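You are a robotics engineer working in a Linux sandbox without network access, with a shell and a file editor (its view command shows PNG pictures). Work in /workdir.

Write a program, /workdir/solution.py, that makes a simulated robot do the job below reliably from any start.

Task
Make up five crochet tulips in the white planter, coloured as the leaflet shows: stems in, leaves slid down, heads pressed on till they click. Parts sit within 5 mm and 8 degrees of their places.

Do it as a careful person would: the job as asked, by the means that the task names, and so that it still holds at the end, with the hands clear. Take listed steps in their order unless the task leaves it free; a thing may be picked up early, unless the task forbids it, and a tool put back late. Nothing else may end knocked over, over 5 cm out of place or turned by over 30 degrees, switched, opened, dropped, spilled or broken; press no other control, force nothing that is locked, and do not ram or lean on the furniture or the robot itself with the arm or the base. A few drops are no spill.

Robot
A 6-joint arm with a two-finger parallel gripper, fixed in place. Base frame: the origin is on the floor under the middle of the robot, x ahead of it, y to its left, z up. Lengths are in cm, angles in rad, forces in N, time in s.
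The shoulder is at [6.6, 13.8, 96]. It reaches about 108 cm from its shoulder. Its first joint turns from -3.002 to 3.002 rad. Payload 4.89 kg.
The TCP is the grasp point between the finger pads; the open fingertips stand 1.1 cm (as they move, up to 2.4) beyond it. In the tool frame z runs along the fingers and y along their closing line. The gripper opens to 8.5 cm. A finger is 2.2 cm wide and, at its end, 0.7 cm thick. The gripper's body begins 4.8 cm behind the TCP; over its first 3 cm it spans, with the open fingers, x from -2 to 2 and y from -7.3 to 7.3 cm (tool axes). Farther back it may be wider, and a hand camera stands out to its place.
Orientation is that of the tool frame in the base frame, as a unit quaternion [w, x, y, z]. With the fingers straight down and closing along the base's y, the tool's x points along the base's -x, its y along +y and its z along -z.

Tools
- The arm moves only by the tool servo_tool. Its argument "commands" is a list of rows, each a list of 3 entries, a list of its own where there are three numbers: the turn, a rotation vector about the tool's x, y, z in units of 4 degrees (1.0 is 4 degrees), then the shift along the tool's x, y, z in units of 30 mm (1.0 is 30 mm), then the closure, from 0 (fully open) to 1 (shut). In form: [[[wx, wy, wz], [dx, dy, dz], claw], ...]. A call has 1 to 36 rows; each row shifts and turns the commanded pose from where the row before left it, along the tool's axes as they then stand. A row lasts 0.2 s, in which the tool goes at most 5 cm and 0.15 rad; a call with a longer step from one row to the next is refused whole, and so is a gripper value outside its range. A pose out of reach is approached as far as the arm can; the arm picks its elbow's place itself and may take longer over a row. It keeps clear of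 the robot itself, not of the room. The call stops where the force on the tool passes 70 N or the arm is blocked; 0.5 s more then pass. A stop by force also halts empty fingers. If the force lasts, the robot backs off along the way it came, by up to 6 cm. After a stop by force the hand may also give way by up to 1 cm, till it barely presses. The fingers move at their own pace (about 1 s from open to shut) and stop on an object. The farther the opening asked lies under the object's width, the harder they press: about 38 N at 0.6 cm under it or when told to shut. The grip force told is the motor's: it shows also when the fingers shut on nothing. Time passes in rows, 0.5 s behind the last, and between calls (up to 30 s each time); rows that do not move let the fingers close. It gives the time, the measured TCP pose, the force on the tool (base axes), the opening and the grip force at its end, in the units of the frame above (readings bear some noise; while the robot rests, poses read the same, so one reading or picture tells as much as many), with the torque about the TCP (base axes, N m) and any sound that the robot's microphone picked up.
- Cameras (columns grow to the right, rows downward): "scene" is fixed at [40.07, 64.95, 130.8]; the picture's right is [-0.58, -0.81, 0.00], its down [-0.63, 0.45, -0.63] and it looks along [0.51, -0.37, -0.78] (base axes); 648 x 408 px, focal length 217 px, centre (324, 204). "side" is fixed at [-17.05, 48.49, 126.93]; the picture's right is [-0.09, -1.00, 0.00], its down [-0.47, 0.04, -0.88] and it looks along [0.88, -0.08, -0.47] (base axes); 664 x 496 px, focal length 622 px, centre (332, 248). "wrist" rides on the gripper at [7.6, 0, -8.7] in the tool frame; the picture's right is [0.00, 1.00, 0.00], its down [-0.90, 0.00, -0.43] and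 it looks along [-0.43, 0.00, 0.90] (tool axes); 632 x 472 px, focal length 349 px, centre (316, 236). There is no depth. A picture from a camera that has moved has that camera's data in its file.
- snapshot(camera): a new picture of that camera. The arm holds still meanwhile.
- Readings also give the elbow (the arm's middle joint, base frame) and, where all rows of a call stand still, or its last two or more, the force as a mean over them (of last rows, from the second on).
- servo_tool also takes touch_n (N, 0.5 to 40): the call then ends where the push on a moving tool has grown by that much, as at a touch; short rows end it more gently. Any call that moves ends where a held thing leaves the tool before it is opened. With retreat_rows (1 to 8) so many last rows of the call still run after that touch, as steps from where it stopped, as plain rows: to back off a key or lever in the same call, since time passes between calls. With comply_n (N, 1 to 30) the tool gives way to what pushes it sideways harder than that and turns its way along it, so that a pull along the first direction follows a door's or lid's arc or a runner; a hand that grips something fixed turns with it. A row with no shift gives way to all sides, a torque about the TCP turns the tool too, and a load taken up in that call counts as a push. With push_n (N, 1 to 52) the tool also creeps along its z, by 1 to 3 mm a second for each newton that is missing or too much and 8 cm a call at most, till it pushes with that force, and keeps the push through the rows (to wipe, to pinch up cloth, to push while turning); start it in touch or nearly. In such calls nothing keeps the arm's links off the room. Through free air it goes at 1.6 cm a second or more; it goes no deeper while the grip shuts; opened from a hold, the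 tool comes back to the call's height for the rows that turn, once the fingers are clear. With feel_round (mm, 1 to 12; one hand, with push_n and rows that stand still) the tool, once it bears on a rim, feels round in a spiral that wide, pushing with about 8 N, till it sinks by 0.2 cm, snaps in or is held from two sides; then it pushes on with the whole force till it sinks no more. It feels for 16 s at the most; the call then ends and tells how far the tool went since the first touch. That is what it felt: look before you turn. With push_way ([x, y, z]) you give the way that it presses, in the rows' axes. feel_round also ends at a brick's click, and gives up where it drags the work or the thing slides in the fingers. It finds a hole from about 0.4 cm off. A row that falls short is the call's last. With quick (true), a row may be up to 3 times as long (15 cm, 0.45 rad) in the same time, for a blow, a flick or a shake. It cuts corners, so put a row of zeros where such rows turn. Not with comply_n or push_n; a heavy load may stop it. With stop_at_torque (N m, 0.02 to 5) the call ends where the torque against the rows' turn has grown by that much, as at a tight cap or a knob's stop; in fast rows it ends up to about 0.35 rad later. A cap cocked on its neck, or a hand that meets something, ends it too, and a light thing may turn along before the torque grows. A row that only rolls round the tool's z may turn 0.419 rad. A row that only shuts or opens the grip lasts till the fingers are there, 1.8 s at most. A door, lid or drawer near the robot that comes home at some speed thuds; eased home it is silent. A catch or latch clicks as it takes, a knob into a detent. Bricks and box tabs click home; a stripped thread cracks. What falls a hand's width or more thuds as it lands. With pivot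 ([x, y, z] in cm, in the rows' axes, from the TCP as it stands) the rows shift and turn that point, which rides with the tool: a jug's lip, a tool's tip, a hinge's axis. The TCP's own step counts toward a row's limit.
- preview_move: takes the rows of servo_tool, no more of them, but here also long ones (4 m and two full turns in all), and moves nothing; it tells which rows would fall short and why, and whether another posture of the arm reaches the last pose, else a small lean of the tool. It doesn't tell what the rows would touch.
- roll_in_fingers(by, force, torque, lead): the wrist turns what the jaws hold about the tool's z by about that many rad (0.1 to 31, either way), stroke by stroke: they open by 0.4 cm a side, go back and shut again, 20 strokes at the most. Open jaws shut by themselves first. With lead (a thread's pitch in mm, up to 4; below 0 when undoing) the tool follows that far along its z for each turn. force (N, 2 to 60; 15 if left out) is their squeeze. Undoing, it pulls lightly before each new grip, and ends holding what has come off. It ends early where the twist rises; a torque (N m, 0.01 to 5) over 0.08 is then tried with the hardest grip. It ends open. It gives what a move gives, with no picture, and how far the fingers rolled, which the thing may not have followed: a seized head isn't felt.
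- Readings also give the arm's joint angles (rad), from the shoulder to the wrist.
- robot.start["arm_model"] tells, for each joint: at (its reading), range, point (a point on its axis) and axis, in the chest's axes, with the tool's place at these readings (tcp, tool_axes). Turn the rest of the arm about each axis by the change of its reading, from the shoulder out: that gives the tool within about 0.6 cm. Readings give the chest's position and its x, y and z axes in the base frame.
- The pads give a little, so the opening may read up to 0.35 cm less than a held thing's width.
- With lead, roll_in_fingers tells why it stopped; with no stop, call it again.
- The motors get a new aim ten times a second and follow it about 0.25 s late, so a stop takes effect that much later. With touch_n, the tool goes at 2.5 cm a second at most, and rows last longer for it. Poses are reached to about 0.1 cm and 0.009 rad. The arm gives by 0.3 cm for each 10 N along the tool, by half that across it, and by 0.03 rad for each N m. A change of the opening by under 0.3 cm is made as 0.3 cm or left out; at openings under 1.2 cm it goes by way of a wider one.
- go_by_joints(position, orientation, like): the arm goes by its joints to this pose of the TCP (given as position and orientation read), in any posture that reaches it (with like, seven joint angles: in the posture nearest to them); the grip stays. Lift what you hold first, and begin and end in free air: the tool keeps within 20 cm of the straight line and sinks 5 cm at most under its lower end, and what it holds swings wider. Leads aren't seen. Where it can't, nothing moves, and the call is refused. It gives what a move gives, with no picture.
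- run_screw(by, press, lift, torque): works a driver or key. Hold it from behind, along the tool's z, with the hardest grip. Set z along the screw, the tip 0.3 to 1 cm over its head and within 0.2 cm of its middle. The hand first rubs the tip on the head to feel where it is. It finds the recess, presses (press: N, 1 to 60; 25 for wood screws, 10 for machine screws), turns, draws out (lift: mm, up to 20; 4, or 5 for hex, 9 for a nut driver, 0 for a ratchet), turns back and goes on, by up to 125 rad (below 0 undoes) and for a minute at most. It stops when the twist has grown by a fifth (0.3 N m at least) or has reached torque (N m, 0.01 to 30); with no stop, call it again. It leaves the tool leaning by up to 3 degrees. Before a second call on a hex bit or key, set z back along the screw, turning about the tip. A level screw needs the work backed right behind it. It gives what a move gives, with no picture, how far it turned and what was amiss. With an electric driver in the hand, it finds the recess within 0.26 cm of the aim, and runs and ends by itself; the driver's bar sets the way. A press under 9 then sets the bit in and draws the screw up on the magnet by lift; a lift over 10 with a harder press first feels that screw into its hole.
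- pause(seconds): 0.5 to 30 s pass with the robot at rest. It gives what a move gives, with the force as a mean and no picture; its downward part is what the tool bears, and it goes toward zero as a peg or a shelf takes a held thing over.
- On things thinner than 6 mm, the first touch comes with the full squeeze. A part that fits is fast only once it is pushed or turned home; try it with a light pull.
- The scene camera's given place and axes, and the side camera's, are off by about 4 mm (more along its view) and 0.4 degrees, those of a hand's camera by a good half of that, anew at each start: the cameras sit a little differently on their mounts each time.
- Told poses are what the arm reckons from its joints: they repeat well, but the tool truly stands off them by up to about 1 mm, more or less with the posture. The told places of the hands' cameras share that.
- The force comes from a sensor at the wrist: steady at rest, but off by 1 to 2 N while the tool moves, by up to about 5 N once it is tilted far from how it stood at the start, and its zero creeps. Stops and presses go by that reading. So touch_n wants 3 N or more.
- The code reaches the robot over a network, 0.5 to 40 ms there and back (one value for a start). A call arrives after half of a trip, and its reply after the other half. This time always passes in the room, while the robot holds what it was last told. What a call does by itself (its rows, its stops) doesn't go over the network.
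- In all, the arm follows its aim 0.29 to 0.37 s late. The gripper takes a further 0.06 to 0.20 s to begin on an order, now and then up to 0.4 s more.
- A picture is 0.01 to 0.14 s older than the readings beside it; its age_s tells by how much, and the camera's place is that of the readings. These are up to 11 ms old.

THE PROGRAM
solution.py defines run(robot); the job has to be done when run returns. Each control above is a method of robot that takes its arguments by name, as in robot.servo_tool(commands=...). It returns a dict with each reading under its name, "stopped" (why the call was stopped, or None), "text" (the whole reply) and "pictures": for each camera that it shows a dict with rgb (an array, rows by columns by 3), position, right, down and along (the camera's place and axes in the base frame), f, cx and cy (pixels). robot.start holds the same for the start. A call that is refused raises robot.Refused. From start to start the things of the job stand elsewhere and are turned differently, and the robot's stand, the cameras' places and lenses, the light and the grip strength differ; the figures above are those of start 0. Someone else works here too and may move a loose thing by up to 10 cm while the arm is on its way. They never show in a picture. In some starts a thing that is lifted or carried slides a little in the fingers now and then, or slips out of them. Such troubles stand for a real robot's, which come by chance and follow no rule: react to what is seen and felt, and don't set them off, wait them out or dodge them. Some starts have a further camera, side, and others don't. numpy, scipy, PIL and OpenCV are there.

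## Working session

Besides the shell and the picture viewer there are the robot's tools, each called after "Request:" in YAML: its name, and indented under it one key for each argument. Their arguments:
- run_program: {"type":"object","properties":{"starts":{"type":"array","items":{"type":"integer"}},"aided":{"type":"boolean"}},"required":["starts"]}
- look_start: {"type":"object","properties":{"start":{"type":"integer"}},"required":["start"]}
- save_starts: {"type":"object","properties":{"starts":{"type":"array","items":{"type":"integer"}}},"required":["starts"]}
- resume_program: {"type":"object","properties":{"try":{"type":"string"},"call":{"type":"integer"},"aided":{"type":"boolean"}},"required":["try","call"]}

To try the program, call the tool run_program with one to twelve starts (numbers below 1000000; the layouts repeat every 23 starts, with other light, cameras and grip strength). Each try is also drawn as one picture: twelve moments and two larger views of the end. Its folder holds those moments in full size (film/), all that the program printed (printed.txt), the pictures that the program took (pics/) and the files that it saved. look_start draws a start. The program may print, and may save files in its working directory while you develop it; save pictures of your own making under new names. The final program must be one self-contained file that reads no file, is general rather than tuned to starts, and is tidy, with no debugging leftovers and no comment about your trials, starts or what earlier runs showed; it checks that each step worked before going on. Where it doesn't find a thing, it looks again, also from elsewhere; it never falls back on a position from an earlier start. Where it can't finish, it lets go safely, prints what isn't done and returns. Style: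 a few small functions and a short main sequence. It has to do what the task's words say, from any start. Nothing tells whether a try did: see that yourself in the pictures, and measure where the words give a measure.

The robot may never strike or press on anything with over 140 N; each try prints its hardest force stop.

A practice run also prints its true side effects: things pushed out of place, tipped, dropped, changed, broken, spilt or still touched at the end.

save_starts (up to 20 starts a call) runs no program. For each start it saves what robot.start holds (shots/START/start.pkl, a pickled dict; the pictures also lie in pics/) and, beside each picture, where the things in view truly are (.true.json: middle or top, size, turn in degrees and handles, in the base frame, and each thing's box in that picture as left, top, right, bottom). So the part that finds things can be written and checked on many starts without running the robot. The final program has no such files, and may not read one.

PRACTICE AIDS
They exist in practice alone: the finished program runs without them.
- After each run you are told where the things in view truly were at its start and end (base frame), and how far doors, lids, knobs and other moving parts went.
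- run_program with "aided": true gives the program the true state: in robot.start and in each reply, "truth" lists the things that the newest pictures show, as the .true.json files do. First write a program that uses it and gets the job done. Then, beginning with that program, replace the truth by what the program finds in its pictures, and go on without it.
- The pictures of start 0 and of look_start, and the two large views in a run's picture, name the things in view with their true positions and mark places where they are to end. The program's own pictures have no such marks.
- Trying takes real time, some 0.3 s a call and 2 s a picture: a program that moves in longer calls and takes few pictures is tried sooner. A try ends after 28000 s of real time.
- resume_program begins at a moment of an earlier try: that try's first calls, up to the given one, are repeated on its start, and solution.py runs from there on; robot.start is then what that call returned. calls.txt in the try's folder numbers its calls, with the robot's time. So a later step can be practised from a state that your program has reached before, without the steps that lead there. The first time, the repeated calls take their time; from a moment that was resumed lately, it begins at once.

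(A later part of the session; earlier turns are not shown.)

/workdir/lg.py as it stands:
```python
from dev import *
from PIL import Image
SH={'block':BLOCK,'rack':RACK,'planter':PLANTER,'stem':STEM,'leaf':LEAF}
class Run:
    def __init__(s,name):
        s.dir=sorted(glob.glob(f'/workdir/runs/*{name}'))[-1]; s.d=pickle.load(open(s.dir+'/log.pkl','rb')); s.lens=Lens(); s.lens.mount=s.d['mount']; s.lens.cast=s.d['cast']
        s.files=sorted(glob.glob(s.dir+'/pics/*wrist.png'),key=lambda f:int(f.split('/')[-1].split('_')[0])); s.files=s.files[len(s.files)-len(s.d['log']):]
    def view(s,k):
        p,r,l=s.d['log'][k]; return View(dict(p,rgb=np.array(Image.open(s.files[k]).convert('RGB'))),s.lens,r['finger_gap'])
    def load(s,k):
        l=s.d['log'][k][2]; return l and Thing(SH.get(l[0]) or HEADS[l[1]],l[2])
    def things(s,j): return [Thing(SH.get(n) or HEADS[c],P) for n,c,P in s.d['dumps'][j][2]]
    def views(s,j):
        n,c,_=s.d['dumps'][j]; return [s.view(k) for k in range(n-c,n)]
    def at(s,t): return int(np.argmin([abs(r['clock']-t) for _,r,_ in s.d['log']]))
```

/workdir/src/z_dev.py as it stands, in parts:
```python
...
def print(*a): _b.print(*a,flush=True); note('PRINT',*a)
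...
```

```bash
cd /workdir && cat src/e_find.py
```

```text
# ---------------------------------------------------------------- finding the things

CELL = 0.4
SPACE_LOW, SPACE_HIGH = np.array([-56, -40, 0.2]), np.array([40, 24, 21])
YARN = (GREEN, PINK, RED, YELLOW)


class Evidence:
    """How well the pictures agree that each cell over the table has a colour which nothing known accounts for."""

    def __init__(self, views, planter, known, ground):
        self.origin = planter.pose
        xs, ys, zs = (np.arange(low, high, CELL) for low, high in zip(SPACE_LOW, SPACE_HIGH))
        self.cells = np.array([carry(self.origin, grid([x], ys, zs)[0]).astype(np.float32) for x in xs])
        views = [view.without([thing for thing in known if thing.shape not in STANDING]) for view in views]
        labels = np.array([[view.label_of(slab) for slab in self.cells] for view in views], np.uint8)
        self.share = {}
        for colour in YARN + (WOOD, SOIL):
            some = sum((seen == colour).view(np.uint8) for seen in labels) >= 2
            ayes, noes = np.zeros((2, some.sum()))
            for view, seen in zip(views, labels[:, some]):
                weight = np.select([np.isin(seen, (HIDDEN, OTHER)), np.isin(seen, YARN)], [0, 0.2], 1)
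                in_sight = ~blocks_sight(place(view.camera), self.cells[some] + 0.5 * Z, planter.solids[0])
                ayes += (seen == colour) * (in_sight | (colour == SOIL))
                noes += weight * (seen != colour) * in_sight
            self.share[colour] = np.zeros(some.shape, np.float32)
            self.share[colour][some] = ayes / (ayes + 1.5 * noes + 1)
        self.keep_within(ground)
        for thing in known:
            self.explain(thing)

    def explain(self, thing):
        """Clears the cells that a thing takes up, so that it is not found twice."""
        for colour, _ in thing.shape.probes:
            cells = np.nonzero(self.share[colour])
            near = np.min([distance(self.cells[cells], body) for body in thing.solids], 0) < 0.6
            self.share[colour][tuple(index[near] for index in cells)] = 0

    def keep_within(self, ground):
        """Clears the cells beside the table and on the leaflet."""
        for colour, share in self.share.items():
            cells = np.nonzero(share)
            points, overhang = self.cells[cells], 8.0 if colour == GREEN else 3.0
            share[cells] *= (ground.inside(points) > -overhang) & (distance(points, ground.walls[0]) > 0.3)

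    def guesses(self, shape, count=5):
        """The poses that put the most of a shape into cells of its colours."""
        turns, rim = turns_of(shape), 20
        thick = ndimage.uniform_filter(self.share[shape.colour], 3)
        if shape in STANDING:
            thick *= np.abs(self.cells[..., 2] - place(self.origin)[2] - shape.middle[2]) < 0.55 * CELL
        budget = int(2e7 / len(turns) / sum(len(points) for _, points in shape.probes))
        cells = np.argwhere(thick > 0.1)
        cells = cells[np.argsort(-thick[tuple(cells.T)])[:budget]]
        middles, scores = self.cells[tuple(cells.T)], np.zeros((len(cells), len(turns)), np.float32)
        for label, points in shape.probes:
            share = np.pad(ndimage.maximum_filter(self.share[label], 2) + self.share[label], rim) / 2
            strides = np.array(share.strides) // share.itemsize
            for offsets in (np.rint(carry(turns, points) / CELL).astype(int) @ strides).T:
                scores += share.take(((cells + rim) @ strides)[:, None] + offsets, mode="clip")
        scores /= sum(len(points) for _, points in shape.probes)
        while count and scores.max(initial=0) > 0.3:
            i, j = np.unravel_index(scores.argmax(), scores.shape)
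            pose = shift(middles[i] - place(self.origin)) @ self.origin @ turns[j] @ shift(-shape.middle)
            pose[2, 3] = place(self.origin)[2] if shape in STANDING else pose[2, 3]
            yield Thing(shape, pose)
            if shape.name == "head":
                yield Thing(shape, shift(middles[i] - shape.middle))
            alike = between(axis(turns), axis(turns[j])) < 0.6
            scores[np.ix_(np.linalg.norm(middles - middles[i], axis=1) < 2.0, alike)] = 0
            count -= 1


def directions(count):
    """Directions spread evenly over the sphere."""
    height = 1 - 2 * np.arange(count) / (count - 1)
    return heading(np.arange(count) * 2.39996) * np.sqrt(1 - height ** 2)[:, None] + height[:, None] * Z


def turns_of(shape):
    """A net over the ways in which a thing of this shape can be turned."""
    spins = turn(np.outer(np.arange(-np.pi / 2, np.pi / 2, (3 if shape in STANDING else 12) * DEG), Z))
    if shape in STANDING:
        return spins
    ways = directions(500 if shape is STEM else 200)
    tilts = frame(np.zeros(3), ways[(ways[:, 2] > -0.3) | (shape.name == "head")], [0.6, 0.8, 0.01])
    return (tilts[:, None] @ spins).reshape(-1, 4, 4) if shape is LEAF else tilts


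class Ground:
    """A map of the table top: where it is bare, where it ends, and where the leaflet stands."""

    def __init__(self, views, planter):
        self.local = grid(np.arange(-70, 50, CELL), np.arange(-50, 50, CELL), [0])[:, :, 0]
        self.origin, self.cells = planter.pose, carry(planter.pose, self.local)
        labels = np.array([view.label_of(self.cells) for view in views])
        blue, seen = (labels == TABLE).sum(0), (labels != HIDDEN).sum(0)
        patches, _ = ndimage.label(ndimage.binary_opening(blue >= np.maximum(1, 0.15 * seen), iterations=2))
        sizes = np.bincount(patches.ravel())
        self.bare = (patches > 0) & (sizes[patches] > 0.05 * sizes[1:].max(initial=0))
        if not self.bare.any():
            raise Trouble("the table is not in sight")
        self.rim = cv2.convexHull(self.cells[self.bare][:, :2].astype(np.float32))[:, 0]
        self.walls = self.leaflet()
        self.strange = ~self.bare & (seen >= 1)

    def inside(self, points):
        """How far points are within the table's rim."""
        inward = unit(np.roll(self.rim, -1, 0) - self.rim)[:, ::-1] * [-1, 1]
        return (points[..., :2] @ inward.T - np.sum(self.rim * inward, 1)).min(-1)

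    def leaflet(self):
        """Solids for the leaning leaflet and the wall, from the line where the table ends behind the planter."""
        beyond = ndimage.maximum_filter1d(np.roll(self.bare, -1, 1), 24, 1, origin=-12)
        edge = self.local[self.bare & ~beyond & (self.local[..., 1] > 2)]
        angles = np.arange(-45, 45, 0.5) * DEG
        offsets = heading(angles + np.pi / 2) @ edge[np.abs(edge[:, 0]) < 18].T
        votes = np.array([np.histogram(row, np.arange(4, 34, CELL))[0] for row in offsets])
        i, j = np.unravel_index(ndimage.uniform_filter1d(votes * 1.0, 3, 1).argmax(), votes.shape)
        line = turn(angles[i] * Z) @ shift((4 + (j + 0.5) * CELL) * Y)
        along = carry(inverse(line), edge)
        along = along[(np.abs(along[:, 1]) < 0.7) & (np.abs(along[:, 0]) < 40), 0]
        foot = self.origin @ line @ shift(np.mean(np.percentile(along, [2, 98])) * X if len(along) else 0 * X)
        return [solid(foot @ turn(-27 * DEG * X) @ shift([0, 6, 15]), [22, 6, 15]),
                solid(foot @ shift([0, 29, 40]), [90, 10, 40])]

    def clutter(self, things):
        """Tall boxes over whatever else stands on the table."""
        strange = self.strange & (self.inside(self.cells) > 1.0)
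        points = self.cells[strange]
        far = distance(points + 6 * Z, self.walls[0]) > 6
        for body in (body for thing in things for body in thing.solids):
            far &= distance(points, body) > 2.5
        strange[strange] = far
        patches, count = ndimage.label(ndimage.binary_opening(strange, np.ones((3, 3))))
        boxes = [cv2.minAreaRect(self.cells[patches == k + 1][:, :2].astype(np.float32)) for k in range(count)]
        return [solid(level_pose([*centre, place(self.origin)[2] + 5, angle * DEG]), [size[0] / 2, size[1] / 2, 5], 1.0)
                for centre, size, angle in boxes]


def at_rest(thing):
    """Takes out the small tilt that the fit leaves in a thing which stands upright or a head which lies."""
    up = axis(thing.pose)
    for rest in [Z] + [unit(up * [1, 1, 0])] * bool(thing.shape.name == "head" and abs(up[2]) < 0.5):
        if between(up, rest) < 3.5 * DEG:
            thing.pose = shift(thing.middle) @ turn(np.cross(up, rest)) @ shift(-thing.middle) @ thing.pose
    return thing


def share_missing(thing, view, screens):
    """The share of a thing's body at which a picture shows only what lies behind it."""
    points = carry(thing.pose, thing.shape.probes[0][1] + thing.shape.middle)
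    labels = view.label_of(points)
    for body in screens:
        labels[blocks_sight(place(view.camera), points, body)] = HIDDEN
    behind = (TABLE,) if thing.shape in STANDING else (TABLE, WOOD, SOIL) + (PALE,) * (thing.shape is not STEM)
    return np.isin(labels, behind).sum() / (np.sum(labels != HIDDEN) + 2)


END_FOR_END = shift(13.0 * Z) @ turn(np.pi * X)
WANTED = ((PLANTER, 1), (BLOCK, 1), (RACK, 2),
          (HEADS[RED], 1), (HEADS[YELLOW], 2), (HEADS[PINK], 2), (LEAF, 5), (STEM, 5))


class Bench:
    """Everything that is known to be on the table."""

    def __init__(self, planter):
        self.planter, self.things, self.walls, self.clutter = planter, [planter], [], []

    @property
    def level(self):
        return place(self.planter.pose)[2]

    @property
    def parts(self):
        return [thing for thing in self.things if thing.shape not in STANDING]

    def of(self, shape):
        return [thing for thing in self.things if thing.shape is shape]

    def screens(self, shape=None):
        """The boxes that may hide a part."""
        return [thing.solids[0] for thing in self.things if thing.shape in STANDING and shape not in STANDING]

    def solids(self, without=()):
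        things = [thing for thing in self.things if thing not in without]
        return self.walls + self.clutter + [body for thing in things for body in thing.solids]

    def locate(self, guess, views):
        """The guess fitted to the pictures; boxes stand on the table, and stems in the block on their holes' floors."""
        screens = self.screens(guess.shape)
        if guess.shape in STANDING:
            slid = [Thing(guess.shape, guess.pose @ shift(along * X)) for along in np.arange(-9, 10, 3)]
            fits = [fit(box, views, screens, (2, 2, 0.001, 0.001, 0.001, 0.3)) for box in slid]
            return max(fits, key=lambda box: support(box, views, screens, 2.5)[0])
        thing = fit(guess, views, screens)
        foot = np.append(thing.middle[:2], self.level + BLOCK_FLOOR)
        in_block = any(distance(foot, block.solids[0]) < 0 for block in self.of(BLOCK))
        if thing.shape is STEM and axis(thing.pose)[2] > 0.98 and in_block:
            return fit(Thing(STEM, shift(foot)), views, screens, (0.5, 0.5, 0.001, 0.01, 0.01, 0.01))
        if thing.shape is STEM:
            reverse = fit(Thing(STEM, thing.pose @ END_FOR_END), views, screens)
            return max(thing, reverse, key=lambda way: np.prod(support(way, views, screens)))
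        return thing

    def confirm(self, guesses, views):
        """Adds the guess that fits the pictures best, if it fits well enough and is not known yet."""
        best, enough = None, 0
        for thing in (self.locate(guess, views) for guess in guesses):
            slack, least = (2.5, 0.4) if thing.shape in STANDING else (1.5, 0.55)
            share, count = support(thing, views, self.screens(thing.shape), slack)
            new = all(np.linalg.norm(thing.middle - other.middle) > 1.5 for other in self.of(thing.shape))
            if new and count > 30 and share > max(enough, least):
                best, enough = thing, share
            if enough > 0.78:
                break
        if best:
            best.share = enough  # dev
            self.things.append(at_rest(best))
        return best

    def missing(self, load=None):
        """The shapes of which not all are found, on the table or in the hand."""
        return [shape for shape, count in WANTED if len(self.of(shape)) + bool(load and load.shape is shape) < count]

    def planted(self):
        """The parts that stand in the planter's row."""
        local = [(thing, inverse(self.planter.pose) @ thing.pose) for thing in self.parts]
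        return [thing for thing, T in local if abs(T[0, 3]) < 12 and abs(T[1, 3]) < 1.2 and T[2, 2] > 0.9]

    def follow_row(self, row, motion, views):
        """Keeps the planted parts, which hide each other and go with the planter, unless the pictures deny them."""
        for thing in row:
            thing.pose = motion @ thing.pose
        for thing in row:
            screens = self.screens() + [body for other in row if other is not thing for body in other.solids]
            spins = {"stem": (), "leaf": (0, 30, -30, 60, -60, 90), "head": (0,)}[thing.shape.name]
            guesses = [Thing(thing.shape, thing.pose @ turn(spin * DEG * Z)) for spin in spins]
            fits = [fit(guess, views, screens, (0.3, 0.3, 0.3, 0.03, 0.03, 0.3), 6) for guess in guesses]
            seen = max(fits, key=lambda fitted: support(fitted, views, screens)[0], default=thing)
            thing.share = support(seen, views, screens)[0]  # dev
            note("  row", thing.shape.name, place(inverse(self.planter.pose) @ seen.pose), rotvec(seen.pose @ inverse(thing.pose)) / DEG, round(thing.share, 2), round(np.mean([share_missing(seen, view, screens) for view in views]), 2))  # dev
            if np.mean([share_missing(seen, view, screens) for view in views]) < 0.15:
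                thing.pose = at_rest(seen).pose
                self.things.append(thing)

    def seek(self, shapes, known, views, load):
        """Finds the things of these shapes: where they were last, then elsewhere, then among the known parts."""
        for shape, thing in itertools.product(shapes, known):
            if thing.shape is shape and shape in self.missing(load):
                self.confirm([thing], views)
        lacking = [shape for shape in shapes if shape in self.missing(load)]
        evidence = lacking and Evidence(views, self.planter, self.things, self.ground)
        for shape in lacking:
            while shape in self.missing(load):
                guesses = list(evidence.guesses(shape))
                found = self.confirm(guesses, views) or self.confirm(guesses, [v.without(self.parts) for v in views])
                if not found:
                    break
                evidence.explain(found)

    def study(self, views, load=None):
        """Finds everything anew."""
        row, before = self.planted(), self.planter.pose
        known, self.things = [thing for thing in self.things if thing not in row], []
        self.ground = Ground(views, self.planter)
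        self.seek([PLANTER], known, views, load)
        self.things = self.things or [self.planter]
        self.planter = self.things[0]
        self.follow_row(row, self.planter.pose @ inverse(before), views)
        self.seek([shape for shape, _ in WANTED[1:]], known, views, load)
        self.walls, self.clutter = self.ground.walls, self.ground.clutter(self.things)

    def glance(self, view):
        """Raises Trouble if a picture shows that something is no longer where it was."""
        for thing in self.things:
            near = np.linalg.norm(thing.middle - place(view.camera)) < 45
            allowed = 0.25 if thing.shape in STANDING else 0.55
            if near and share_missing(thing, view, self.screens(thing.shape)) > allowed:
                raise Trouble(f"a {thing.shape.name} is not where it was")
```

```bash
cd /workdir && cat src/d_parts.py src/g_hand.py
```

```text
# ---------------------------------------------------------------- the things and their outlines

STEM_LENGTH, STEM_DEPTH, SOCKET_DEPTH, BLOCK_FLOOR = 14.2, 3.7, 1.2, 0.4
BLADE = shift([0.85, 0, 1.29]) @ turn(21.1 * DEG * Y)
BLADE_EDGE = [[0, 0.22], [0.75, 0.67], [1.88, 1.03], [3.23, 1.17], [4.65, 1.04], [6.0, 0.69], [6.9, 0.35], [7.5, 0.03]]
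CALYX = [[0, 0.66], [0.33, 1.13], [0.72, 1.36], [1.1, 1.52]]
PETALS = [[1.1, 1.5], [1.67, 1.69], [2.31, 1.77], [3.0, 1.76], [3.68, 1.6], [4.32, 1.33], [4.89, 0.97]]
HALF_TURN = turn(np.pi * Z)


def lathe(profile):
    """Points on a round body, from pairs of height and radius."""
    return np.concatenate([circle(r, 24) + z * Z for z, r in profile])


def block_solid(half):
    return solid(shift(half[2] * Z), half)


def rod(low, high, radius, x=0.0):
    return solid(shift([x, 0, (low + high) / 2]), [0, 0, (high - low) / 2 - radius], radius)


class Shape:
    """A kind of thing: convex pieces of one colour each, and solids for keeping clear of it.

    Above the height ragged its outline differs from side to side and is not used.
    """

    def __init__(self, name, pieces, solids, middle, probes, ragged=np.inf):
        self.name, self.pieces, self.solids, self.middle = name, pieces, solids, middle * Z
        self.colour, self.ragged = pieces[0][0], ragged
        self.probes = [(label, np.reshape(points, (-1, 3)) - self.middle) for label, points in probes]


def stem_shape():
    pieces = [(GREEN, lathe([[0, 0.39], [13.0, 0.39]])), (PALE, lathe([[13.0, 0.265], [14.05, 0.265], [14.2, 0.15]]))]
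    return Shape("stem", pieces, [rod(0, STEM_LENGTH, 0.4)], 8.0, [(GREEN, np.outer(np.linspace(3.5, 12.5, 9), Z))])


def leaf_shape():
    blade = np.array([[0.175 * x * w, y * w, z] for z, w in BLADE_EDGE for x, y in ((1, 0), (-1, 0), (0, 1), (0, -1))])
    inner = np.array([[0, y, z] for z, w in ((1.5, 0.4), (3.3, 0.8), (5.0, 0.6), (6.6, 0)) for y in (-w, w)])
    sides = (BLADE, HALF_TURN @ BLADE)
    pieces = [(GREEN, lathe([[0.1, 0.87], [2.7, 0.87]]))] + [(GREEN, carry(side, blade)) for side in sides]
    solids = [solid(shift(1.4 * Z), [0.2, 0.2, 0.8], 0.6)]
    solids += [solid(side @ shift(z * Z), [0, y, length], 0.25)
               for side in sides for z, y, length in ((3.3, 0.85, 2.0), (4.2, 0.2, 3.15))]
    tube = [[0, y, z] for y in (-0.5, 0.5) for z in (0.4, 1.4, 2.4)]
    probes = np.concatenate([tube] + [carry(side, inner) for side in sides])
    return Shape("leaf", pieces, solids, 1.4, [(GREEN, probes)])


def head_shape(colour):
    solids = [solid(shift(z * Z), [0, 0, 0], radius) for z, radius in ((1.3, 1.4), (2.4, 1.8), (3.6, 1.5))]
    probes = [(colour, np.outer([1.8, 2.6, 3.4, 4.2, 4.6], Z)), (GREEN, np.outer([0.3, 0.6], Z))]
    return Shape("head", [(colour, lathe(PETALS)), (GREEN, lathe(CALYX))], solids, 2.4, probes, 4.6)


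def box_shape(name, colour, half, face, extras=()):
    """A box that stands on the table; face is the part of it that has the colour."""
    top = face[:, 2].max()
    probes = grid(*(np.linspace(0.5 - size, size - 0.5, n) for size, n in zip(face.max(0), (7, 2))), [top - 0.2])
    return Shape(name, [(colour, face)], [block_solid(half), *extras], top - 0.2, [(colour, probes)])


def wood_shape(name, half, extras=()):
    return box_shape(name, WOOD, half, corners(*block_solid(half)), extras)


STEM, LEAF = stem_shape(), leaf_shape()
HEADS = {colour: head_shape(colour) for colour in (PINK, YELLOW, RED)}
BLOCK = wood_shape("block", [7.5, 4.5, 1.5])
RACK = wood_shape("rack", [12.7, 2.48, 0.7], [rod(1.0, 2.9, 0.35, x) for x in HOLES[:, 0]])
PLANTER = box_shape("planter", SOIL, [13.7, 3.7, 2.75], grid([-13.1, 13.1], [-3.1, 3.1], [5.5]).reshape(-1, 3))
RING = Shape("ring", [(PALE, lathe([[0, 0.69]]))], [], 0, [])
TIP = Shape("tip", [(GREEN, lathe([[9.5, 0.39], [13.0, 0.39]])), STEM.pieces[1]], [], STEM_LENGTH, [])
STANDING = (PLANTER, BLOCK, RACK)


class Thing:
    """A shape in a pose."""

    def __init__(self, shape, pose):
        self.shape, self.pose = shape, pose

    @property
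    def middle(self):
        return carry(self.pose, self.shape.middle[None])[0]

    @property
    def solids(self):
        return [(self.pose @ T, half, radius) for T, half, radius in self.shape.solids]


def outline(view, thing):
    """Points on a thing's outline in a view, their outward directions and the colour within."""
    hulls = []
    for label, cloud in thing.shape.pieces:
        cloud = carry(thing.pose, cloud)
        uv = view.project(cloud)
        order = cv2.convexHull(uv.astype(np.float32), returnPoints=False)[:, 0]
        order = np.append(order, order[0])
        outward = unit(np.diff(uv[order], axis=0))[:, ::-1] * [1, -1]
        hulls.append((label, cloud[order], uv[order], outward, np.linalg.norm(cloud.mean(0) - place(view.camera))))
    found = []
    for label, rim, uv, outward, depth in hulls:
        run = np.append(0, np.cumsum(np.linalg.norm(np.diff(uv, axis=0), axis=1)))
        count = int(np.clip(run[-1] / 5, 8, 70))
        side, part = np.divmod(np.interp((np.arange(count) + 0.5) / count * run[-1], run, np.arange(len(run))), 1)
        side = np.minimum(side.astype(int), len(outward) - 1)
        points = rim[side] + part[:, None] * (rim[side + 1] - rim[side])
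        seen = (points - place(thing.pose)) @ axis(thing.pose) < thing.shape.ragged
        for other, _, other_uv, other_outward, other_depth in hulls:
            if other_uv is not uv and (other == label or other_depth < depth):
                seen &= np.sum((view.project(points)[:, None] - other_uv[:-1]) * other_outward, -1).max(1) > 1.5
        found.append((points[seen], outward[side[seen]], np.full(seen.sum(), label)))
    return [np.concatenate(column) for column in zip(*found)]


def edge_offsets(view, uv, outward, colours, reach):
    """How far outward from each pixel its colour ends; not a number where no edge is near."""
    steps = np.arange(-reach, reach + 4.0)
    labels = view.label_at(uv[:, None] + steps[:, None] * outward[:, None])
    inside = labels == colours[:, None]
    outside = ~inside & (labels != HIDDEN)
    ends = inside[:, :-3] & outside[:, 1:-2] & outside[:, 2:-1] & outside[:, 3:]
    offsets = steps[np.where(ends, np.abs(steps[:-3] + 0.5), np.inf).argmin(1)] + 0.5
    for _ in range(2):
        across = offsets[:, None] + np.linspace(-2, 2, 9)
        profile = pixels(view.rgb, uv[:, None] + across[..., None] * outward[:, None]).astype(float)
        contrast = profile[:, :1] - profile[:, -1:]
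        share = np.sum((profile - profile[:, -1:]) * contrast, -1) / (np.sum(contrast ** 2, -1) + 1)
        offsets = offsets - 2.25 + 0.5 * np.clip(share, 0, 1).sum(1)
    return np.where(ends.any(1), offsets, np.nan)


def compare(view, thing, screens, reach):
    """For each outline point in sight: how far the picture's edge is from it, and how it follows the pose."""
    points, outward, colours = outline(view, thing)
    eye, uv = place(view.camera), view.project(points)
    depth = (points - eye) @ axis(view.camera)
    seen = (view.label_at(uv + 3 * outward) != HIDDEN) & (depth > 3)
    for body in screens if seen.any() else ():
        seen &= ~blocks_sight(eye, points + 0.2 * unit(eye - points), body)
    if not seen.any():
        return np.zeros(0), np.zeros((0, 6))
    points, outward, uv = points[seen], outward[seen], uv[seen]
    pull = np.column_stack([view.f * outward, -np.sum(outward * (uv - view.centre), 1)]) @ view.camera[:3, :3].T
    pull /= depth[seen, None]
    slopes = np.hstack([pull, np.cross(points - thing.middle, pull)])
    return edge_offsets(view, uv, outward, colours[seen], reach), slopes


def support(thing, views, screens=(), slack=1.5):
    """The share of a thing's visible outline that lies on edges in the pictures, and how much is visible."""
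    offsets = np.concatenate([compare(view, thing, screens, int(slack) + 2)[0] for view in views])
    return np.sum(np.abs(offsets) < slack) / (len(offsets) + 3), len(offsets)


def cover(thing, views):
    """How many more of the visible pixels within a part's outline have its colours than have not."""
    clouds = [carry(thing.pose, cloud) for _, cloud in thing.shape.pieces]
    labels = np.concatenate([view.labels[view.mask(clouds) > 0] for view in views])
    return 2 * np.isin(labels, (thing.shape.colour, GREEN)).sum() - np.sum(labels != HIDDEN)


def fit(thing, views, screens=(), doubt=(2, 2, 2, 0.5, 0.5, 0.5), reach=12):
    """The thing moved so that its outline follows the pictures; doubt bounds its shift and turn."""
    moved, trust = Thing(thing.shape, thing.pose), np.diag(1 / np.square(doubt))
    for _ in range(16):
        error = np.append(moved.middle - thing.middle, rotvec(moved.pose @ inverse(thing.pose)))
        normal, push = trust.copy(), -trust @ error
        for view in views:
            offsets, slopes = compare(view, moved, screens, reach)
            found = np.isfinite(offsets)
            offsets, slopes = offsets[found], slopes[found]
            weights = 40 / (found.sum() + 20) / (1 + (3 * offsets / reach) ** 2)
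            normal += slopes.T @ (weights[:, None] * slopes)
            push += slopes.T @ (weights * offsets)
        step = np.linalg.solve(normal, push)
        moved.pose = shift(moved.middle + step[:3]) @ turn(step[3:]) @ shift(-moved.middle) @ moved.pose
        change = np.linalg.norm(step * [1, 1, 1, 3, 3, 3])
        if reach == 3 and change < 0.015:
            break
        reach = max(3, reach * 2 // 3) if change < 0.3 else reach
    return moved


# ---------------------------------------------------------------- moving and looking

class Hand:
    """The robot's arm, gripper and hand camera."""

    def __init__(self, robot):
        self.robot, self.reading = robot, robot.start
        self.planner, self.lens = Planner(Arm(robot.start)), Lens()
        self.gap, self.load, self.grip, self.heard = FULL_GAP, None, None, ""
        self.commanded, self.unsure = self.pose, False

    @property
    def pose(self):
        orientation = Rotation.from_quat(np.roll(self.reading["orientation"], -1))
        return shift(self.reading["position"]) @ turn(orientation.as_rotvec())

    @property
    def balls(self):
        """The hand and its load as balls; a load is a Thing in the tool's frame."""
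        parts = [hand_balls(round(max(self.gap, self.reading["finger_gap"]), 1))]
        parts += [balls_of(self.load.solids)] if self.load else []
        return [np.concatenate(column) for column in zip(*parts)]

    def servo(self, poses, **options):
        """Goes through these poses, one a row. Tells whether it got there without touching anything."""
        for k in range(0, len(poses), 36):
            batch = poses[k:k + 36]
            steps = inverse(np.concatenate([[self.commanded], batch[:-1]])) @ batch
            rows = [[(w / (4 * DEG)).tolist(), (d / 3).tolist(), float(1 - self.gap / FULL_GAP)]
                    for w, d in zip(rotvec(steps), place(steps))]
            try:
                self.reading = self.robot.servo_tool(commands=rows, **options)
            except self.robot.Refused as refusal:
                raise Trouble(f"a move was refused ({refusal})") from refusal
            self.heard += str(self.reading.get("heard") or "")
            stopped, short = self.reading["stopped"], "out of reach" in self.reading["text"]
            if short or stopped and "as much as was asked" not in stopped: note("STOPPED", self.reading["text"].replace("\n", " | "))  # dev
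            drift = 1 if stopped or short else 0.25 * (apart(batch[-1], self.pose) < 0.2)
            self.commanded = blend(batch[-1], self.pose, [drift])[0]
            if self.load and self.reading["finger_gap"] < max(SHUT, self.grip.width / 2 - 0.1):
                self.load = None
                raise Trouble("the part has slipped out of the fingers")
            if "blocked" in (stopped or "") or short and apart(batch[-1], self.pose) > 0.3:
                self.planner.arm.barred += list(np.nan_to_num(self.planner.arm.joints(batch[-1:]), nan=9))
                raise Trouble("the arm was held up")
            if stopped:
                return False
        return True

    def slide(self, T, step=1.5, **options):
        """Goes straight to a nearby pose."""
        start = self.pose
        count = int(max(apart(start, T) / step, np.linalg.norm(rotvec(inverse(start) @ T)) / 0.06)) + 1
        return self.servo(blend(start, T, np.arange(1, count + 1) / count), **options)

    def slide_load(self, P, step=1.5, **options):
        """Takes the load straight to a nearby pose."""
        start = self.pose @ self.load.pose
        count = int(max(apart(start, P) / step, np.linalg.norm(rotvec(inverse(start) @ P)) / 0.05)) + 1
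        return self.servo(blend(start, P, np.arange(1, count + 1) / count) @ inverse(self.load.pose), **options)

    def set_gap(self, gap):
        self.gap = gap
        self.servo(np.array([self.pose]))

    def swing_forward(self):
        """Swings the raised arm about its first joint, if need be, till it is well away from its mast."""
        arm = self.planner.arm
        q = arm.joints(self.pose)
        swing = np.clip(q[0], -1.45, 2.4) - q[0]
        if abs(swing) > 0.02:
            angles = np.linspace(0, swing, int(abs(swing) / 0.03) + 2)[1:]
            self.servo(arm.pose(q + np.outer(angles, [1, 0, 0, 0, 0, 1])))

    def route(self, T, solids):
        """The corners of a way to a pose, with as wide a margin as can be had, or None."""
        ways = (self.planner.way(self.pose, T, self.balls, solids, margin) for margin in (3.0, 1.5, 0.6, 0.0))
        return next(filter(None, ways), None)

    def travel(self, T, solids):
        """Goes to a pose by a way that keeps clear of the solids; warily if it is unsure how its load sits."""
        corners_ahead, care = self.route(T, solids), {"touch_n": 12} if self.load and self.unsure else {}
        if not corners_ahead:
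            raise Trouble("there is no clear way")
        for corner in corners_ahead:
            start = self.pose
            length = apart(start, corner)
            count = int(max(length / 2.6, (self.planner.extent(start, corner) - length) / 1.2)) + 2
            eased = (1 - np.cos(np.pi * np.arange(1, count + 1) / count)) / 2
            if not self.servo(self.planner.sweep(start, corner, eased), **care):
                raise Trouble("the hand met something on its way")

    def look(self):
        picture = self.robot.snapshot(camera="wrist")["pictures"]["wrist"]
        keep(picture, self)  # dev
        return View(picture, self.lens, self.reading["finger_gap"])

    def look_at(self, target, eye, solids, roll=None):
        """A picture of a point from about that eye, with the wrist's roll near the one asked."""
        arm = self.planner.arm
        now = arm.joints(self.pose)
        for pull in range(0, 33, 4):
            nearer = eye - pull * unit(eye * [1, 1, 0]) + 0.2 * pull * Z * bool(self.load)
            poses = frame(nearer, target - nearer, circle(1, 24)) @ inverse(CAMERA)
            q = arm.joints(poses)
            cost = np.abs(q - now).sum(-1) if roll is None else np.abs(q[:, 5] - roll)
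            cost[(arm.slack(q) < 0.08) | (self.planner.clearance(poses, self.balls, solids, 3.0) < 3.0)] = np.inf
            if np.isfinite(cost.min()) and self.route(poses[cost.argmin()], solids):
                self.travel(poses[cost.argmin()], solids)
                return self.look()
        return None


def find_planter(hand, start):
    """The planter's pose: the fixed camera tells where the green parts are, the hand camera looks there."""
    spots = []
    for name in ("scene", "side"):
        if name in start["pictures"]:
            view = View(start["pictures"][name], Lens())
            green = view.on_level(np.argwhere(view.labels == GREEN)[:, ::-1] * 1.0, hand.planner.arm.shoulder[2] - 17)
            green = green[np.abs(np.hypot(green[:, 0], green[:, 1]) - 75) < 40]
            spots += [green.mean(0)] if len(green) > 20 else []
    spots += [80 * heading(angle) + (hand.planner.arm.shoulder[2] - 17) * Z for angle in (0, -0.5, -1.0, 0.5, 1.0)]
    for spot in spots:
        out = unit(spot * [1, 1, 0])
        for ahead, aside in ((4, 0), (4, 11), (12, 0), (4, -11), (-6, 0)):
            target = spot + ahead * out + aside * np.cross(Z, out)
            view = hand.look_at(target, target + 38 * Z - 22 * out, [])
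            pose = view and planter_from_rings(view)
            if pose is not None:
                return pose
    raise Trouble("the planter is not to be found")


SURVEY = (((0, -14, 30), (0, 0, 5), 0), ((-10, -2, 32), (0, 0, 5), -1.5), ((-20, -28, 36), (-16, -8, 0), 0),
          ((-42, -24, 36), (-32, -6, 0), 0), ((-40, -2, 38), (-30, -6, 0), 1.0), ((-18, 0, 38), (-16, -4, 0), 2.6),
          ((4, 2, 36), (2, 0, 0), 2.6), ((24, -2, 38), (18, -8, 0), 1.6), ((26, -24, 36), (20, -8, 0), 0.6),
          ((12, -32, 36), (14, -24, 0), 0.2), ((8, -28, 36), (10, -6, 0), -0.2))


def survey(hand, bench, aside=0.0):
    """Pictures of the whole table from all round; the eyes and targets are in the planter's frame."""
    if not hand.load:
        hand.gap = FULL_GAP
    views = []
    for k, (eye, target, roll) in enumerate(SURVEY):
        offset = aside * heading(2.4 * k)
        target, eye = carry(bench.planter.pose, np.array([target + offset, eye + offset / 2]))
        views.append(hand.look_at(target, eye, bench.solids(), roll - 0.1 * aside))
    if sum(map(bool, views)) < 5:
        raise Trouble("the table cannot be looked over from here")
    return list(filter(None, views))
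```

```bash
cd /workdir && grep -h " mouth" runs/039_*/notes.txt | awk '{print $(NF-1), $NF}' | tr -d '[]' | sort -n | head -30; grep -h " mouth" runs/039_start441/notes.txt | head -12; cat ev.sh; cat t33.py
```

```text
17. 
22. 
22. 
22. 
22. 
22. 
23. 
23. 
23. 
23. 
23. 
23. 
23. 
23. 
23. 
23. 
24. 
24. 
24. 
24. 
24. 
24. 
24. 
24. 
24. 
24. 
24. 
24. 
24. 
24. 
 mouth [0.47 0.36 0.  ] [ 0.29 25.  ]
 mouth [ 0.05 -0.03 -0.01] [ 0.89 24.  ]
 mouth [ 0.03 -0.03 -0.  ] [ 0.89 24.  ]
 mouth [ 0.04 -0.02 -0.01] [ 0.89 24.  ]
 mouth [ 0.04 -0.02  0.01] [ 0.89 24.  ]
 mouth [ 0.04 -0.01 -0.  ] [ 0.8 17. ]
 mouth [0.02 0.05 0.02] [ 0.76 38.  ]
 mouth [ 0.09 -0.58  0.04] [ 0.63 56.  ]
 mouth [-0.01  0.07  0.06] [ 0.77 58.  ]
 mouth [0.02 0.04 0.01] [ 0.78 37.  ]
 mouth [ 0.05 -0.    0.02] [ 0.77 59.  ]
 mouth [-0.15  0.27  0.06] [  0.34 131.  ]
#!/bin/bash
# key events of a run's starts
for d in /workdir/runs/$1_start*; do echo "== $(basename $d)"; grep -E "SHIFT|PRINT|MEND|inway|slid|DROP|END|PLACE" $d/notes.txt | awk '/^PLACE/{printf "%s%s ",substr($2,1,1),$3; next}{print ""; printf "  %s ", substr($0,1,110)}END{print ""}' | sed 's/PRINT Looking again://'; done
from lg import *
import tracemalloc,dev
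R=Run(sys.argv[1]); V=R.views(0); b=Bench(R.things(0)[0]); dev.note=lambda *a:None
tracemalloc.start(); P={}
def wrap(cls,name,gen=False):
    f=getattr(cls,name)
    def g(*a,**k):
        c=tracemalloc.get_traced_memory()[0]; tracemalloc.reset_peak(); r=f(*a,**k); r=list(r) if gen else r
        e,p=tracemalloc.get_traced_memory(); key=cls.__name__+name; P[key]=max(P.get(key,(0,0,0)),(round((p-c)/1e6),round((e-c)/1e6),round(c/1e6))); return r
    setattr(cls,name,g)
wrap(Evidence,'__init__'); wrap(Evidence,'guesses',True); wrap(Ground,'__init__'); wrap(Ground,'clutter'); wrap(Planner,'clearance'); wrap(Planner,'rate')
b.study(V)
st=pickle.load(open('shots/5/start.pkl','rb')); pl=Planner(Arm(st)); pl.level=b.level
for t in b.things[4:]:
    pl.rate(grips_for(t.shape.name,True),t,b.solids([t]),3)
for t in (b.things[4],b.things[10],b.things[-1]): pl.pinches(t,b.solids([t]))
print(P)
```

```bash
cd /workdir && cat > t34.py <<'E'
import glob,re,numpy as np,sys
rows={'stem':[],'leaf':[],'head':[]}
for d in sorted(glob.glob('runs/03[4-9]_start*')):
    try: L=open(d+'/notes.txt').read().splitlines()
    except: continue
    k=None
    for i,l in enumerate(L):
        if l.startswith(('PLACE','MEND','SHIFT')): k=l.split()[1]
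        if l.startswith(' mouth'):
            v=[float(x) for x in re.findall(r'-?\d+\.?\d*(?:e-?\d+)?',l)]
            pecks=0
            for m in L[i+1:]:
                if m.startswith(' peck'): pecks+=1
                elif pecks or m.startswith(('PRINT','PLACE')): break
            rows[k].append((v[3],v[4],round(np.hypot(v[0],v[1]),2),pecks,d[5:]))
for k,r in rows.items():
    r.sort(); print(k,len(r)); 
    for x in r[:14]: print('   ',x)
    print('  pecks',np.bincount([x[3] for x in r]))
    print('  off pct',np.percentile([x[2] for x in r],[50,90,99,100]))
    print('  many pecks',[x for x in r if x[3]>4])
E
python t34.py
```

```text
stem 152
    (0.0, 0.0, np.float64(0.0), 14, '038_start439')
    (0.29, 25.0, np.float64(0.59), 9, '039_start441')
    (0.62, 31.0, np.float64(0.06), 0, '038_start438')
    (0.67, 27.0, np.float64(0.05), 1, '038_start438')
    (0.8, 12.0, np.float64(0.02), 1, '035_start300')
    (0.8, 17.0, np.float64(0.04), 1, '039_start441')
    (0.85, 17.0, np.float64(0.04), 1, '036_start402')
    (0.85, 23.0, np.float64(0.01), 1, '038_start435')
    (0.85, 23.0, np.float64(0.01), 2, '038_start432')
    (0.85, 23.0, np.float64(0.02), 2, '038_start435')
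    (0.86, 19.0, np.float64(0.01), 1, '036_start415')
    (0.87, 20.0, np.float64(0.06), 1, '035_start304')
    (0.88, 21.0, np.float64(0.03), 1, '035_start300')
    (0.88, 21.0, np.float64(0.06), 1, '035_start304')
  pecks [  9 114  10   6   3   4   2   0   0   1   0   1   0   0   1   0   0   0
   1]
  off pct [0.03   0.06   0.1049 0.59  ]
  many pecks [(0.0, 0.0, np.float64(0.0), 14, '038_start439'), (0.29, 25.0, np.float64(0.59), 9, '039_start441'), (0.88, 22.0, np.float64(0.01), 6, '034_start309'), (0.89, 24.0, np.float64(0.02), 5, '038_start432'), (0.89, 24.0, np.float64(0.03), 5, '038_start432'), (0.89, 24.0, np.float64(0.03), 18, '039_start460'), (0.89, 24.0, np.float64(0.04), 5, '038_start432'), (0.89, 24.0, np.float64(0.05), 5, '039_start458'), (0.9, 26.0, np.float64(0.02), 11, '039_start457'), (0.91, 29.0, np.float64(0.06), 6, '035_start304')]
leaf 140
    (0.6, 57.0, np.float64(0.15), 1, '035_start304')
    (0.6, 83.0, np.float64(0.14), 1, '039_start459')
    (0.6, 86.0, np.float64(0.03), 1, '038_start432')
    (0.61, 38.0, np.float64(0.08), 18, '036_start409')
    (0.61, 85.0, np.float64(0.03), 1, '039_start455')
    (0.62, 60.0, np.float64(0.09), 1, '039_start442')
    (0.63, 56.0, np.float64(0.59), 1, '039_start441')
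    (0.63, 68.0, np.float64(0.46), 1, '039_start461')
    (0.63, 87.0, np.float64(0.03), 1, '038_start433')
    (0.64, 22.0, np.float64(0.05), 4, '036_start401')
    (0.64, 58.0, np.float64(0.1), 0, '038_start432')
    (0.64, 83.0, np.float64(0.15), 1, '035_start304')
    (0.64, 84.0, np.float64(0.09), 1, '035_start302')
    (0.66, 59.0, np.float64(0.08), 1, '035_start301')
  pecks [ 5 79 15 20  5  0 10  0  0  1  0  0  2  0  0  0  0  0  3]
  off pct [0.085 0.172 0.63  0.67 ]
  many pecks [(0.61, 38.0, np.float64(0.08), 18, '036_start409'), (0.72, 58.0, np.float64(0.04), 6, '038_start432'), (0.73, 34.0, np.float64(0.54), 12, '036_start409'), (0.73, 57.0, np.float64(0.14), 6, '039_start442'), (0.74, 35.0, np.float64(0.12), 6, '036_start415'), (0.74, 58.0, np.float64(0.11), 6, '039_start461'), (0.76, 59.0, np.float64(0.08), 6, '039_start456'), (0.77, 36.0, np.float64(0.06), 9, '036_start402'), (0.77, 57.0, np.float64(0.06), 6, '038_start433'), (0.77, 58.0, np.float64(0.1), 6, '039_start460'), (0.78, 60.0, np.float64(0.06), 6, '036_start415'), (0.8, 42.0, np.float64(0.11), 12, '034_start309'), (0.82, 57.0, np.float64(0.02), 18, '035_start301'), (0.82, 57.0, np.float64(0.03), 6, '036_start409'), (0.82, 57.0, np.float64(0.08), 6, '039_start457'), (0.82, 57.0, np.float64(0.16), 18, '035_start301')]
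head 121
    (0.34, 131.0, np.float64(0.31), 1, '039_start441')
    (0.35, 97.0, np.float64(0.06), 1, '036_start415')
    (0.37, 129.0, np.float64(0.37), 1, '038_start437')
    (0.37, 155.0, np.float64(0.49), 3, '039_start460')
    (0.39, 115.0, np.float64(0.14), 5, '036_start403')
    (0.4, 93.0, np.float64(0.16), 1, '039_start461')
    (0.4, 146.0, np.float64(0.15), 2, '039_start442')
    (0.41, 99.0, np.float64(0.04), 1, '036_start409')
    (0.41, 134.0, np.float64(0.11), 3, '038_start437')
    (0.42, 119.0, np.float64(0.35), 2, '035_start302')
    (0.42, 124.0, np.float64(0.31), 5, '036_start409')
    (0.42, 153.0, np.float64(0.13), 1, '038_start437')
    (0.43, 99.0, np.float64(0.08), 1, '036_start415')
    (0.44, 58.0, np.float64(0.08), 1, '039_start457')
  pecks [  0 103   8   2   1   5   1   1]
  off pct [0.16  0.46  0.614 0.68 ]
  many pecks [(0.39, 115.0, np.float64(0.14), 5, '036_start403'), (0.42, 124.0, np.float64(0.31), 5, '036_start409'), (0.53, 132.0, np.float64(0.48), 6, '039_start441'), (0.53, 145.0, np.float64(0.27), 5, '039_start460'), (0.55, 146.0, np.float64(0.26), 5, '038_start437'), (0.58, 103.0, np.float64(0.35), 7, '039_start460'), (0.6, 114.0, np.float64(0.22), 5, '036_start403')]
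```

```bash
cd /workdir && ls runs/039_start456 && cat runs/039_start456/printed.txt | head -60; grep -n "PLACE head" -A14 runs/039_start456/notes.txt | cut -c1-200 | head -120; tail -42 runs/039_start456/notes.txt | cut -c1-200
```

```text
calls.txt
film
film.png
log.pkl
notes.txt
pics
printed.txt
solution.py
99:PLACE head 2 grip 7 [0.54 0.51 0.09] t 522.4
100- look head [ 52.59 -33.86  75.7 ] [-0.03 -0.02 -0.01] [ 0.92 49.  ]
101- grasp 3.53 24.2 [0.   0.04 0.02] [0.8, 0.1, 1.0]
102- load [ 0.   -0.01 -0.15] [-0.67  0.12  0.48] [  0.85 114.  ]
103- mouth [-0.07  0.   -0.01] [  0.63 147.  ]
104- peck [0. 0.] [ 0.04  0.03 -0.71] [-1.5, -1.0, -1.2] 
105- press 6 [-0.09  0.01  0.13] [-1.7, -1.0, -0.1] 
106- press 12 [-0.05 -0.03  0.02] [-1.5, -1.2, -0.1] snap
107- left [ 0.12 -0.01  0.07] [-0.51 -0.15  4.35] [ 0.71 49.  ]
108:PLACE head 3 grip 11 [0.72 0.67 0.13] t 561.7
109- look head [ 44.37 -33.05  75.84] [ 0.03  0.02 -0.01] [ 0.94 45.  ]
110- grasp 3.57 24.9 [ 0.06 -0.03 -0.08] [0.7, 0.9, 2.0]
111- load [-0.09  0.02  0.04] [-0.75  0.74  0.26] [ 0.92 94.  ]
112- mouth [-0.02  0.21  0.01] [ 0.48 96.  ]
113- peck [0. 0.] [-0.03 -0.09 -0.65] [0.0, 0.8, 0.9] 
114- press 6 [-0.08 -0.04  0.03] [0.1, -0.5, 0.7] snap
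115- left [0.12 0.03 0.01] [-1.17 -0.32  6.4 ] [ 0.78 47.  ]
116:PLACE head 1 grip 7 [0.52 0.54 0.09] t 601.1
117- look head [ 36.48 -49.67  75.82] [ 0.09 -0.01 -0.02] [ 0.92 49.  ]
118- grasp 3.57 24.7 [ 0.03  0.01 -0.14] [0.0, 1.0, 0.8]
119- load [-0.02 -0.01  0.04] [-0.55 -0.06  0.83] [  0.94 106.  ]
120- mouth [0.01 0.   0.  ] [  0.63 150.  ]
121- peck [0. 0.] [ 0.05  0.   -0.71] [-1.4, -0.7, -1.9] 
122- press 6 [-0.03 -0.03  0.02] [-3.3, -0.5, -2.6] snap
123- left [0.01 0.05 0.06] [-0.48 -0.12  2.33] [ 0.71 49.  ]
124:PLACE head 4 grip 9 [0.44 1.66 0.07] t 641.2
125- look head [ 62.24 -30.65  75.88] [ 0.05 -0.06  0.  ] [ 0.92 48.  ]
126- grasp 3.57 25.3 [-0.05  0.08 -0.07] [-0.1, 0.5, 0.7]
127- load [-0.04 -0.06  0.28] [-0.19  0.4  -0.66] [  0.86 118.  ]
128- mouth [-0.05  0.15  0.02] [  0.51 131.  ]
129- peck [0. 0.] [ 0.05  0.02 -0.72] [-0.5, 0.8, -0.5] 
130- press 6 [-0.02  0.06 -0.02] [-1.0, 1.0, 0.6] snap
131- left [0.09 0.17 0.04] [ 0.04  0.09 -5.12] [ 0.84 47.  ]
132-SHIFT head [ 65.59 -55.38  75.7 ] to [ 54.86 -30.1   77.22] 1.82 5 plain 0 0.0
133- look head [ 65.59 -55.38  75.7 ] [-0.03 -0.02  0.02] [ 0.94 49.  ]
134- grasp 3.57 24.8 [ 0.04  0.02 -0.04] [1.0, 0.3, 0.7]
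135- load [ 0.04 -0.03 -0.07] [0.04 0.8  1.05] [ 0.79 67.  ]
136- down [-0.1  -0.07  0.12]
137- left [-0.18 -0.22  0.05] [-0.08 -0.1   1.47] [ 0.94 50.  ]
138:PLACE head 0 grip 7 [0.42 0.52 0.09] t 723.5
139- look head [ 54.82 -30.33  75.77] [-0.01 -0.02  0.01] [ 0.92 49.  ]
140- grasp 3.57 25.1 [-0.01  0.02 -0.08] [0.1, -0.1, 0.7]
141- load [ 0.03 -0.01  0.  ] [-0.71 -0.06  0.78] [  0.87 121.  ]
142- mouth [-0.03  0.02 -0.  ] [  0.59 152.  ]
143- peck [0. 0.] [ 0.04 -0.01 -0.75] [-1.5, -1.1, -2.1] 
144- press 6 [-0.05 -0.07  0.01] [-1.7, -1.0, -0.1] snap
145- left [0.12 0.02 0.05] [-0.63  0.49  4.12] [ 0.75 49.  ]
146-  row stem [10.47  0.08  1.6 ] [ 0.  0. -0.] 0.18 0.0
147-  row stem [5.28 0.07 1.59] [-0. -0. -0.] 0.32 0.0
148-  row stem [ 0.03 -0.01  1.6 ] [-0. -0. -0.] 0.33 0.0
149-  row stem [-5.2   0.01  1.59] [-0.  0. -0.] 0.56 0.0
150-  row stem [-10.37   0.08   1.59] [ 0. -0.  0.] 0.48 0.0
151-  row leaf [10.34  0.02  5.16] [ 0.03 -0.   -2.37] 0.94 0.0
152-  row leaf [ 5.12 -0.01  5.18] [ 0.11  0.12 -1.93] 0.85 0.0
 peck [0. 0.] [ 0.05  0.   -0.71] [-1.4, -0.7, -1.9] 
 press 6 [-0.03 -0.03  0.02] [-3.3, -0.5, -2.6] snap
 left [0.01 0.05 0.06] [-0.48 -0.12  2.33] [ 0.71 49.  ]
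PLACE head 4 grip 9 [0.44 1.66 0.07] t 641.2
 look head [ 62.24 -30.65  75.88] [ 0.05 -0.06  0.  ] [ 0.92 48.  ]
 grasp 3.57 25.3 [-0.05  0.08 -0.07] [-0.1, 0.5, 0.7]
 load [-0.04 -0.06  0.28] [-0.19  0.4  -0.66] [  0.86 118.  ]
 mouth [-0.05  0.15  0.02] [  0.51 131.  ]
 peck [0. 0.] [ 0.05  0.02 -0.72] [-0.5, 0.8, -0.5] 
 press 6 [-0.02  0.06 -0.02] [-1.0, 1.0, 0.6] snap
 left [0.09 0.17 0.04] [ 0.04  0.09 -5.12] [ 0.84 47.  ]
SHIFT head [ 65.59 -55.38  75.7 ] to [ 54.86 -30.1   77.22] 1.82 5 plain 0 0.0
 look head [ 65.59 -55.38  75.7 ] [-0.03 -0.02  0.02] [ 0.94 49.  ]
 grasp 3.57 24.8 [ 0.04  0.02 -0.04] [1.0, 0.3, 0.7]
 load [ 0.04 -0.03 -0.07] [0.04 0.8  1.05] [ 0.79 67.  ]
 down [-0.1  -0.07  0.12]
 left [-0.18 -0.22  0.05] [-0.08 -0.1   1.47] [ 0.94 50.  ]
PLACE head 0 grip 7 [0.42 0.52 0.09] t 723.5
 look head [ 54.82 -30.33  75.77] [-0.01 -0.02  0.01] [ 0.92 49.  ]
 grasp 3.57 25.1 [-0.01  0.02 -0.08] [0.1, -0.1, 0.7]
 load [ 0.03 -0.01  0.  ] [-0.71 -0.06  0.78] [  0.87 121.  ]
 mouth [-0.03  0.02 -0.  ] [  0.59 152.  ]
 peck [0. 0.] [ 0.04 -0.01 -0.75] [-1.5, -1.1, -2.1] 
 press 6 [-0.05 -0.07  0.01] [-1.7, -1.0, -0.1] snap
 left [0.12 0.02 0.05] [-0.63  0.49  4.12] [ 0.75 49.  ]
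  row stem [10.47  0.08  1.6 ] [ 0.  0. -0.] 0.18 0.0
  row stem [5.28 0.07 1.59] [-0. -0. -0.] 0.32 0.0
  row stem [ 0.03 -0.01  1.6 ] [-0. -0. -0.] 0.33 0.0
  row stem [-5.2   0.01  1.59] [-0.  0. -0.] 0.56 0.0
  row stem [-10.37   0.08   1.59] [ 0. -0.  0.] 0.48 0.0
  row leaf [10.34  0.02  5.16] [ 0.03 -0.   -2.37] 0.94 0.0
  row leaf [ 5.12 -0.01  5.18] [ 0.11  0.12 -1.93] 0.85 0.0
  row leaf [-0.07 -0.06  5.19] [ 0.13 -0.02 -1.95] 0.85 0.02
  row leaf [-5.22  0.03  5.26] [-0.13 -0.24 -0.66] 0.89 0.02
  row leaf [-10.39   0.1    5.23] [ 0.22 -0.04 -0.53] 0.89 0.02
  row head [-0.03 -0.   14.76] [ 0.76  0.17 -5.94] 0.73 0.0
  row head [ 5.26 -0.   14.7 ] [-1.95  0.41 -2.1 ] 0.78 0.0
  row head [-5.29  0.02 14.72] [ 1.54  0.65 -0.71] 0.7 0.0
  row head [10.04 -0.25 14.75] [-0.07  1.05  5.09] 0.73 0.0
  row head [-10.46   0.06  14.72] [ 0.26 -0.35  1.04] 0.65 0.0
STUDY pic 89 19 things; weakest [0.18 0.32 0.33]
END 797.8
```

```bash
cd /workdir && for s in 442 459; do grep -n -B12 -A3 "has not stayed" runs/039_start$s/notes.txt | cut -c1-180; echo; done; grep -h " left" runs/03[4-9]_*/notes.txt | awk '{print $(NF-2),$(NF-1),$NF}' | tr -d '[]' | awk '{ if (NF==3) print $2; else print $1}' | sort -n | head -30 | tr '\n' ' '
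```

```text
109- load [ 0.17 -0.07  0.09] [-0.06  1.4  -0.54] [ 0.83 63.  ]
110- down [-0.03  0.06  0.17]
111- left [-0.1  -0.04  0.04] [ 0.62 -0.71 -1.74] [ 0.92 49.  ]
112-PLACE head 3 grip 11 [0.65 0.67 0.13] t 615.0
113- look head [ 77.51 -37.47  75.76] [ 0.04  0.   -0.01] [ 0.92 47.  ]
114- grasp 3.55 30.1 [-0.05  0.02  0.03] [-2.4, 3.2, 1.6]
115- load [ 0.03 -0.12 -0.09] [ 0.15  1.94 -0.09] [  0.93 101.  ]
116- mouth [-0.19  0.05 -0.04] [ 0.81 81.  ]
117- peck [0. 0.] [-0.03 -0.05 -0.79] [-1.8, 0.5, 2.0] 
118- press 6 [-0.08  0.07  0.2 ] [-1.5, 0.2, 4.2] 
119- press 12 [-0.02  0.1   0.03] [-1.3, 0.9, 4.4] snap
120- left [-0.23 -0.08  0.04] [ 0.1  -0.26  1.21] [ 0.25 48.  ]
121:PRINT Looking again: the head has not stayed where it was put
122-  row stem [10.51 -0.13  1.64] [-0.  0. -0.] 0.21 0.0
123-  row stem [5.21 0.05 1.6 ] [-0. -0. -0.] 0.28 0.0
124-  row stem [0.01 0.04 1.6 ] [0. 0. 0.] 0.2 0.0

1-STUDY pic 13 19 things; weakest [0.69 0.78 0.79]
2-SHIFT head [ 77.12 -57.05  75.93] to [ 84.19 -22.96  77.34] 1.97 136 rough 0 0.0
3- look head [ 77.12 -57.05  75.93] [ 0.03 -0.03 -0.02] [ 0.92 47.  ]
4- grasp 4.91 24.5 [ 0.01 -0.07  0.05] [-0.8, -0.1, 0.8]
5- load [-0.07 -0.01  0.09] [-1.59  0.31 -0.03] [ 0.96 65.  ]
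6- down [-0.08  0.07 -0.11]
7- left [-0.06  0.1  -0.02] [-0.01  0.03  0.21] [ 0.15 45.  ]
8:PRINT Looking again: the head has not stayed where it was put
9-STUDY pic 27 19 things; weakest [0.7  0.75 0.8 ]
10-SHIFT leaf [ 69.13 -83.63  75.47] to [ 88.34 -29.03  80.65] 3.76 125 rough 0 0.0
11- look leaf [ 69.13 -83.63  75.47] [-0.    0.02 -0.  ] [  0.88 110.  ]

0. measured measured measured measured measured measured measured 0.04 0.06 0.15 0.25 0.29 0.32 0.36 0.47 0.48 0.49 0.49 0.55 0.55 0.56 0.61 0.62 0.63 0.63 0.63 0.63 0.64 0.65 
```

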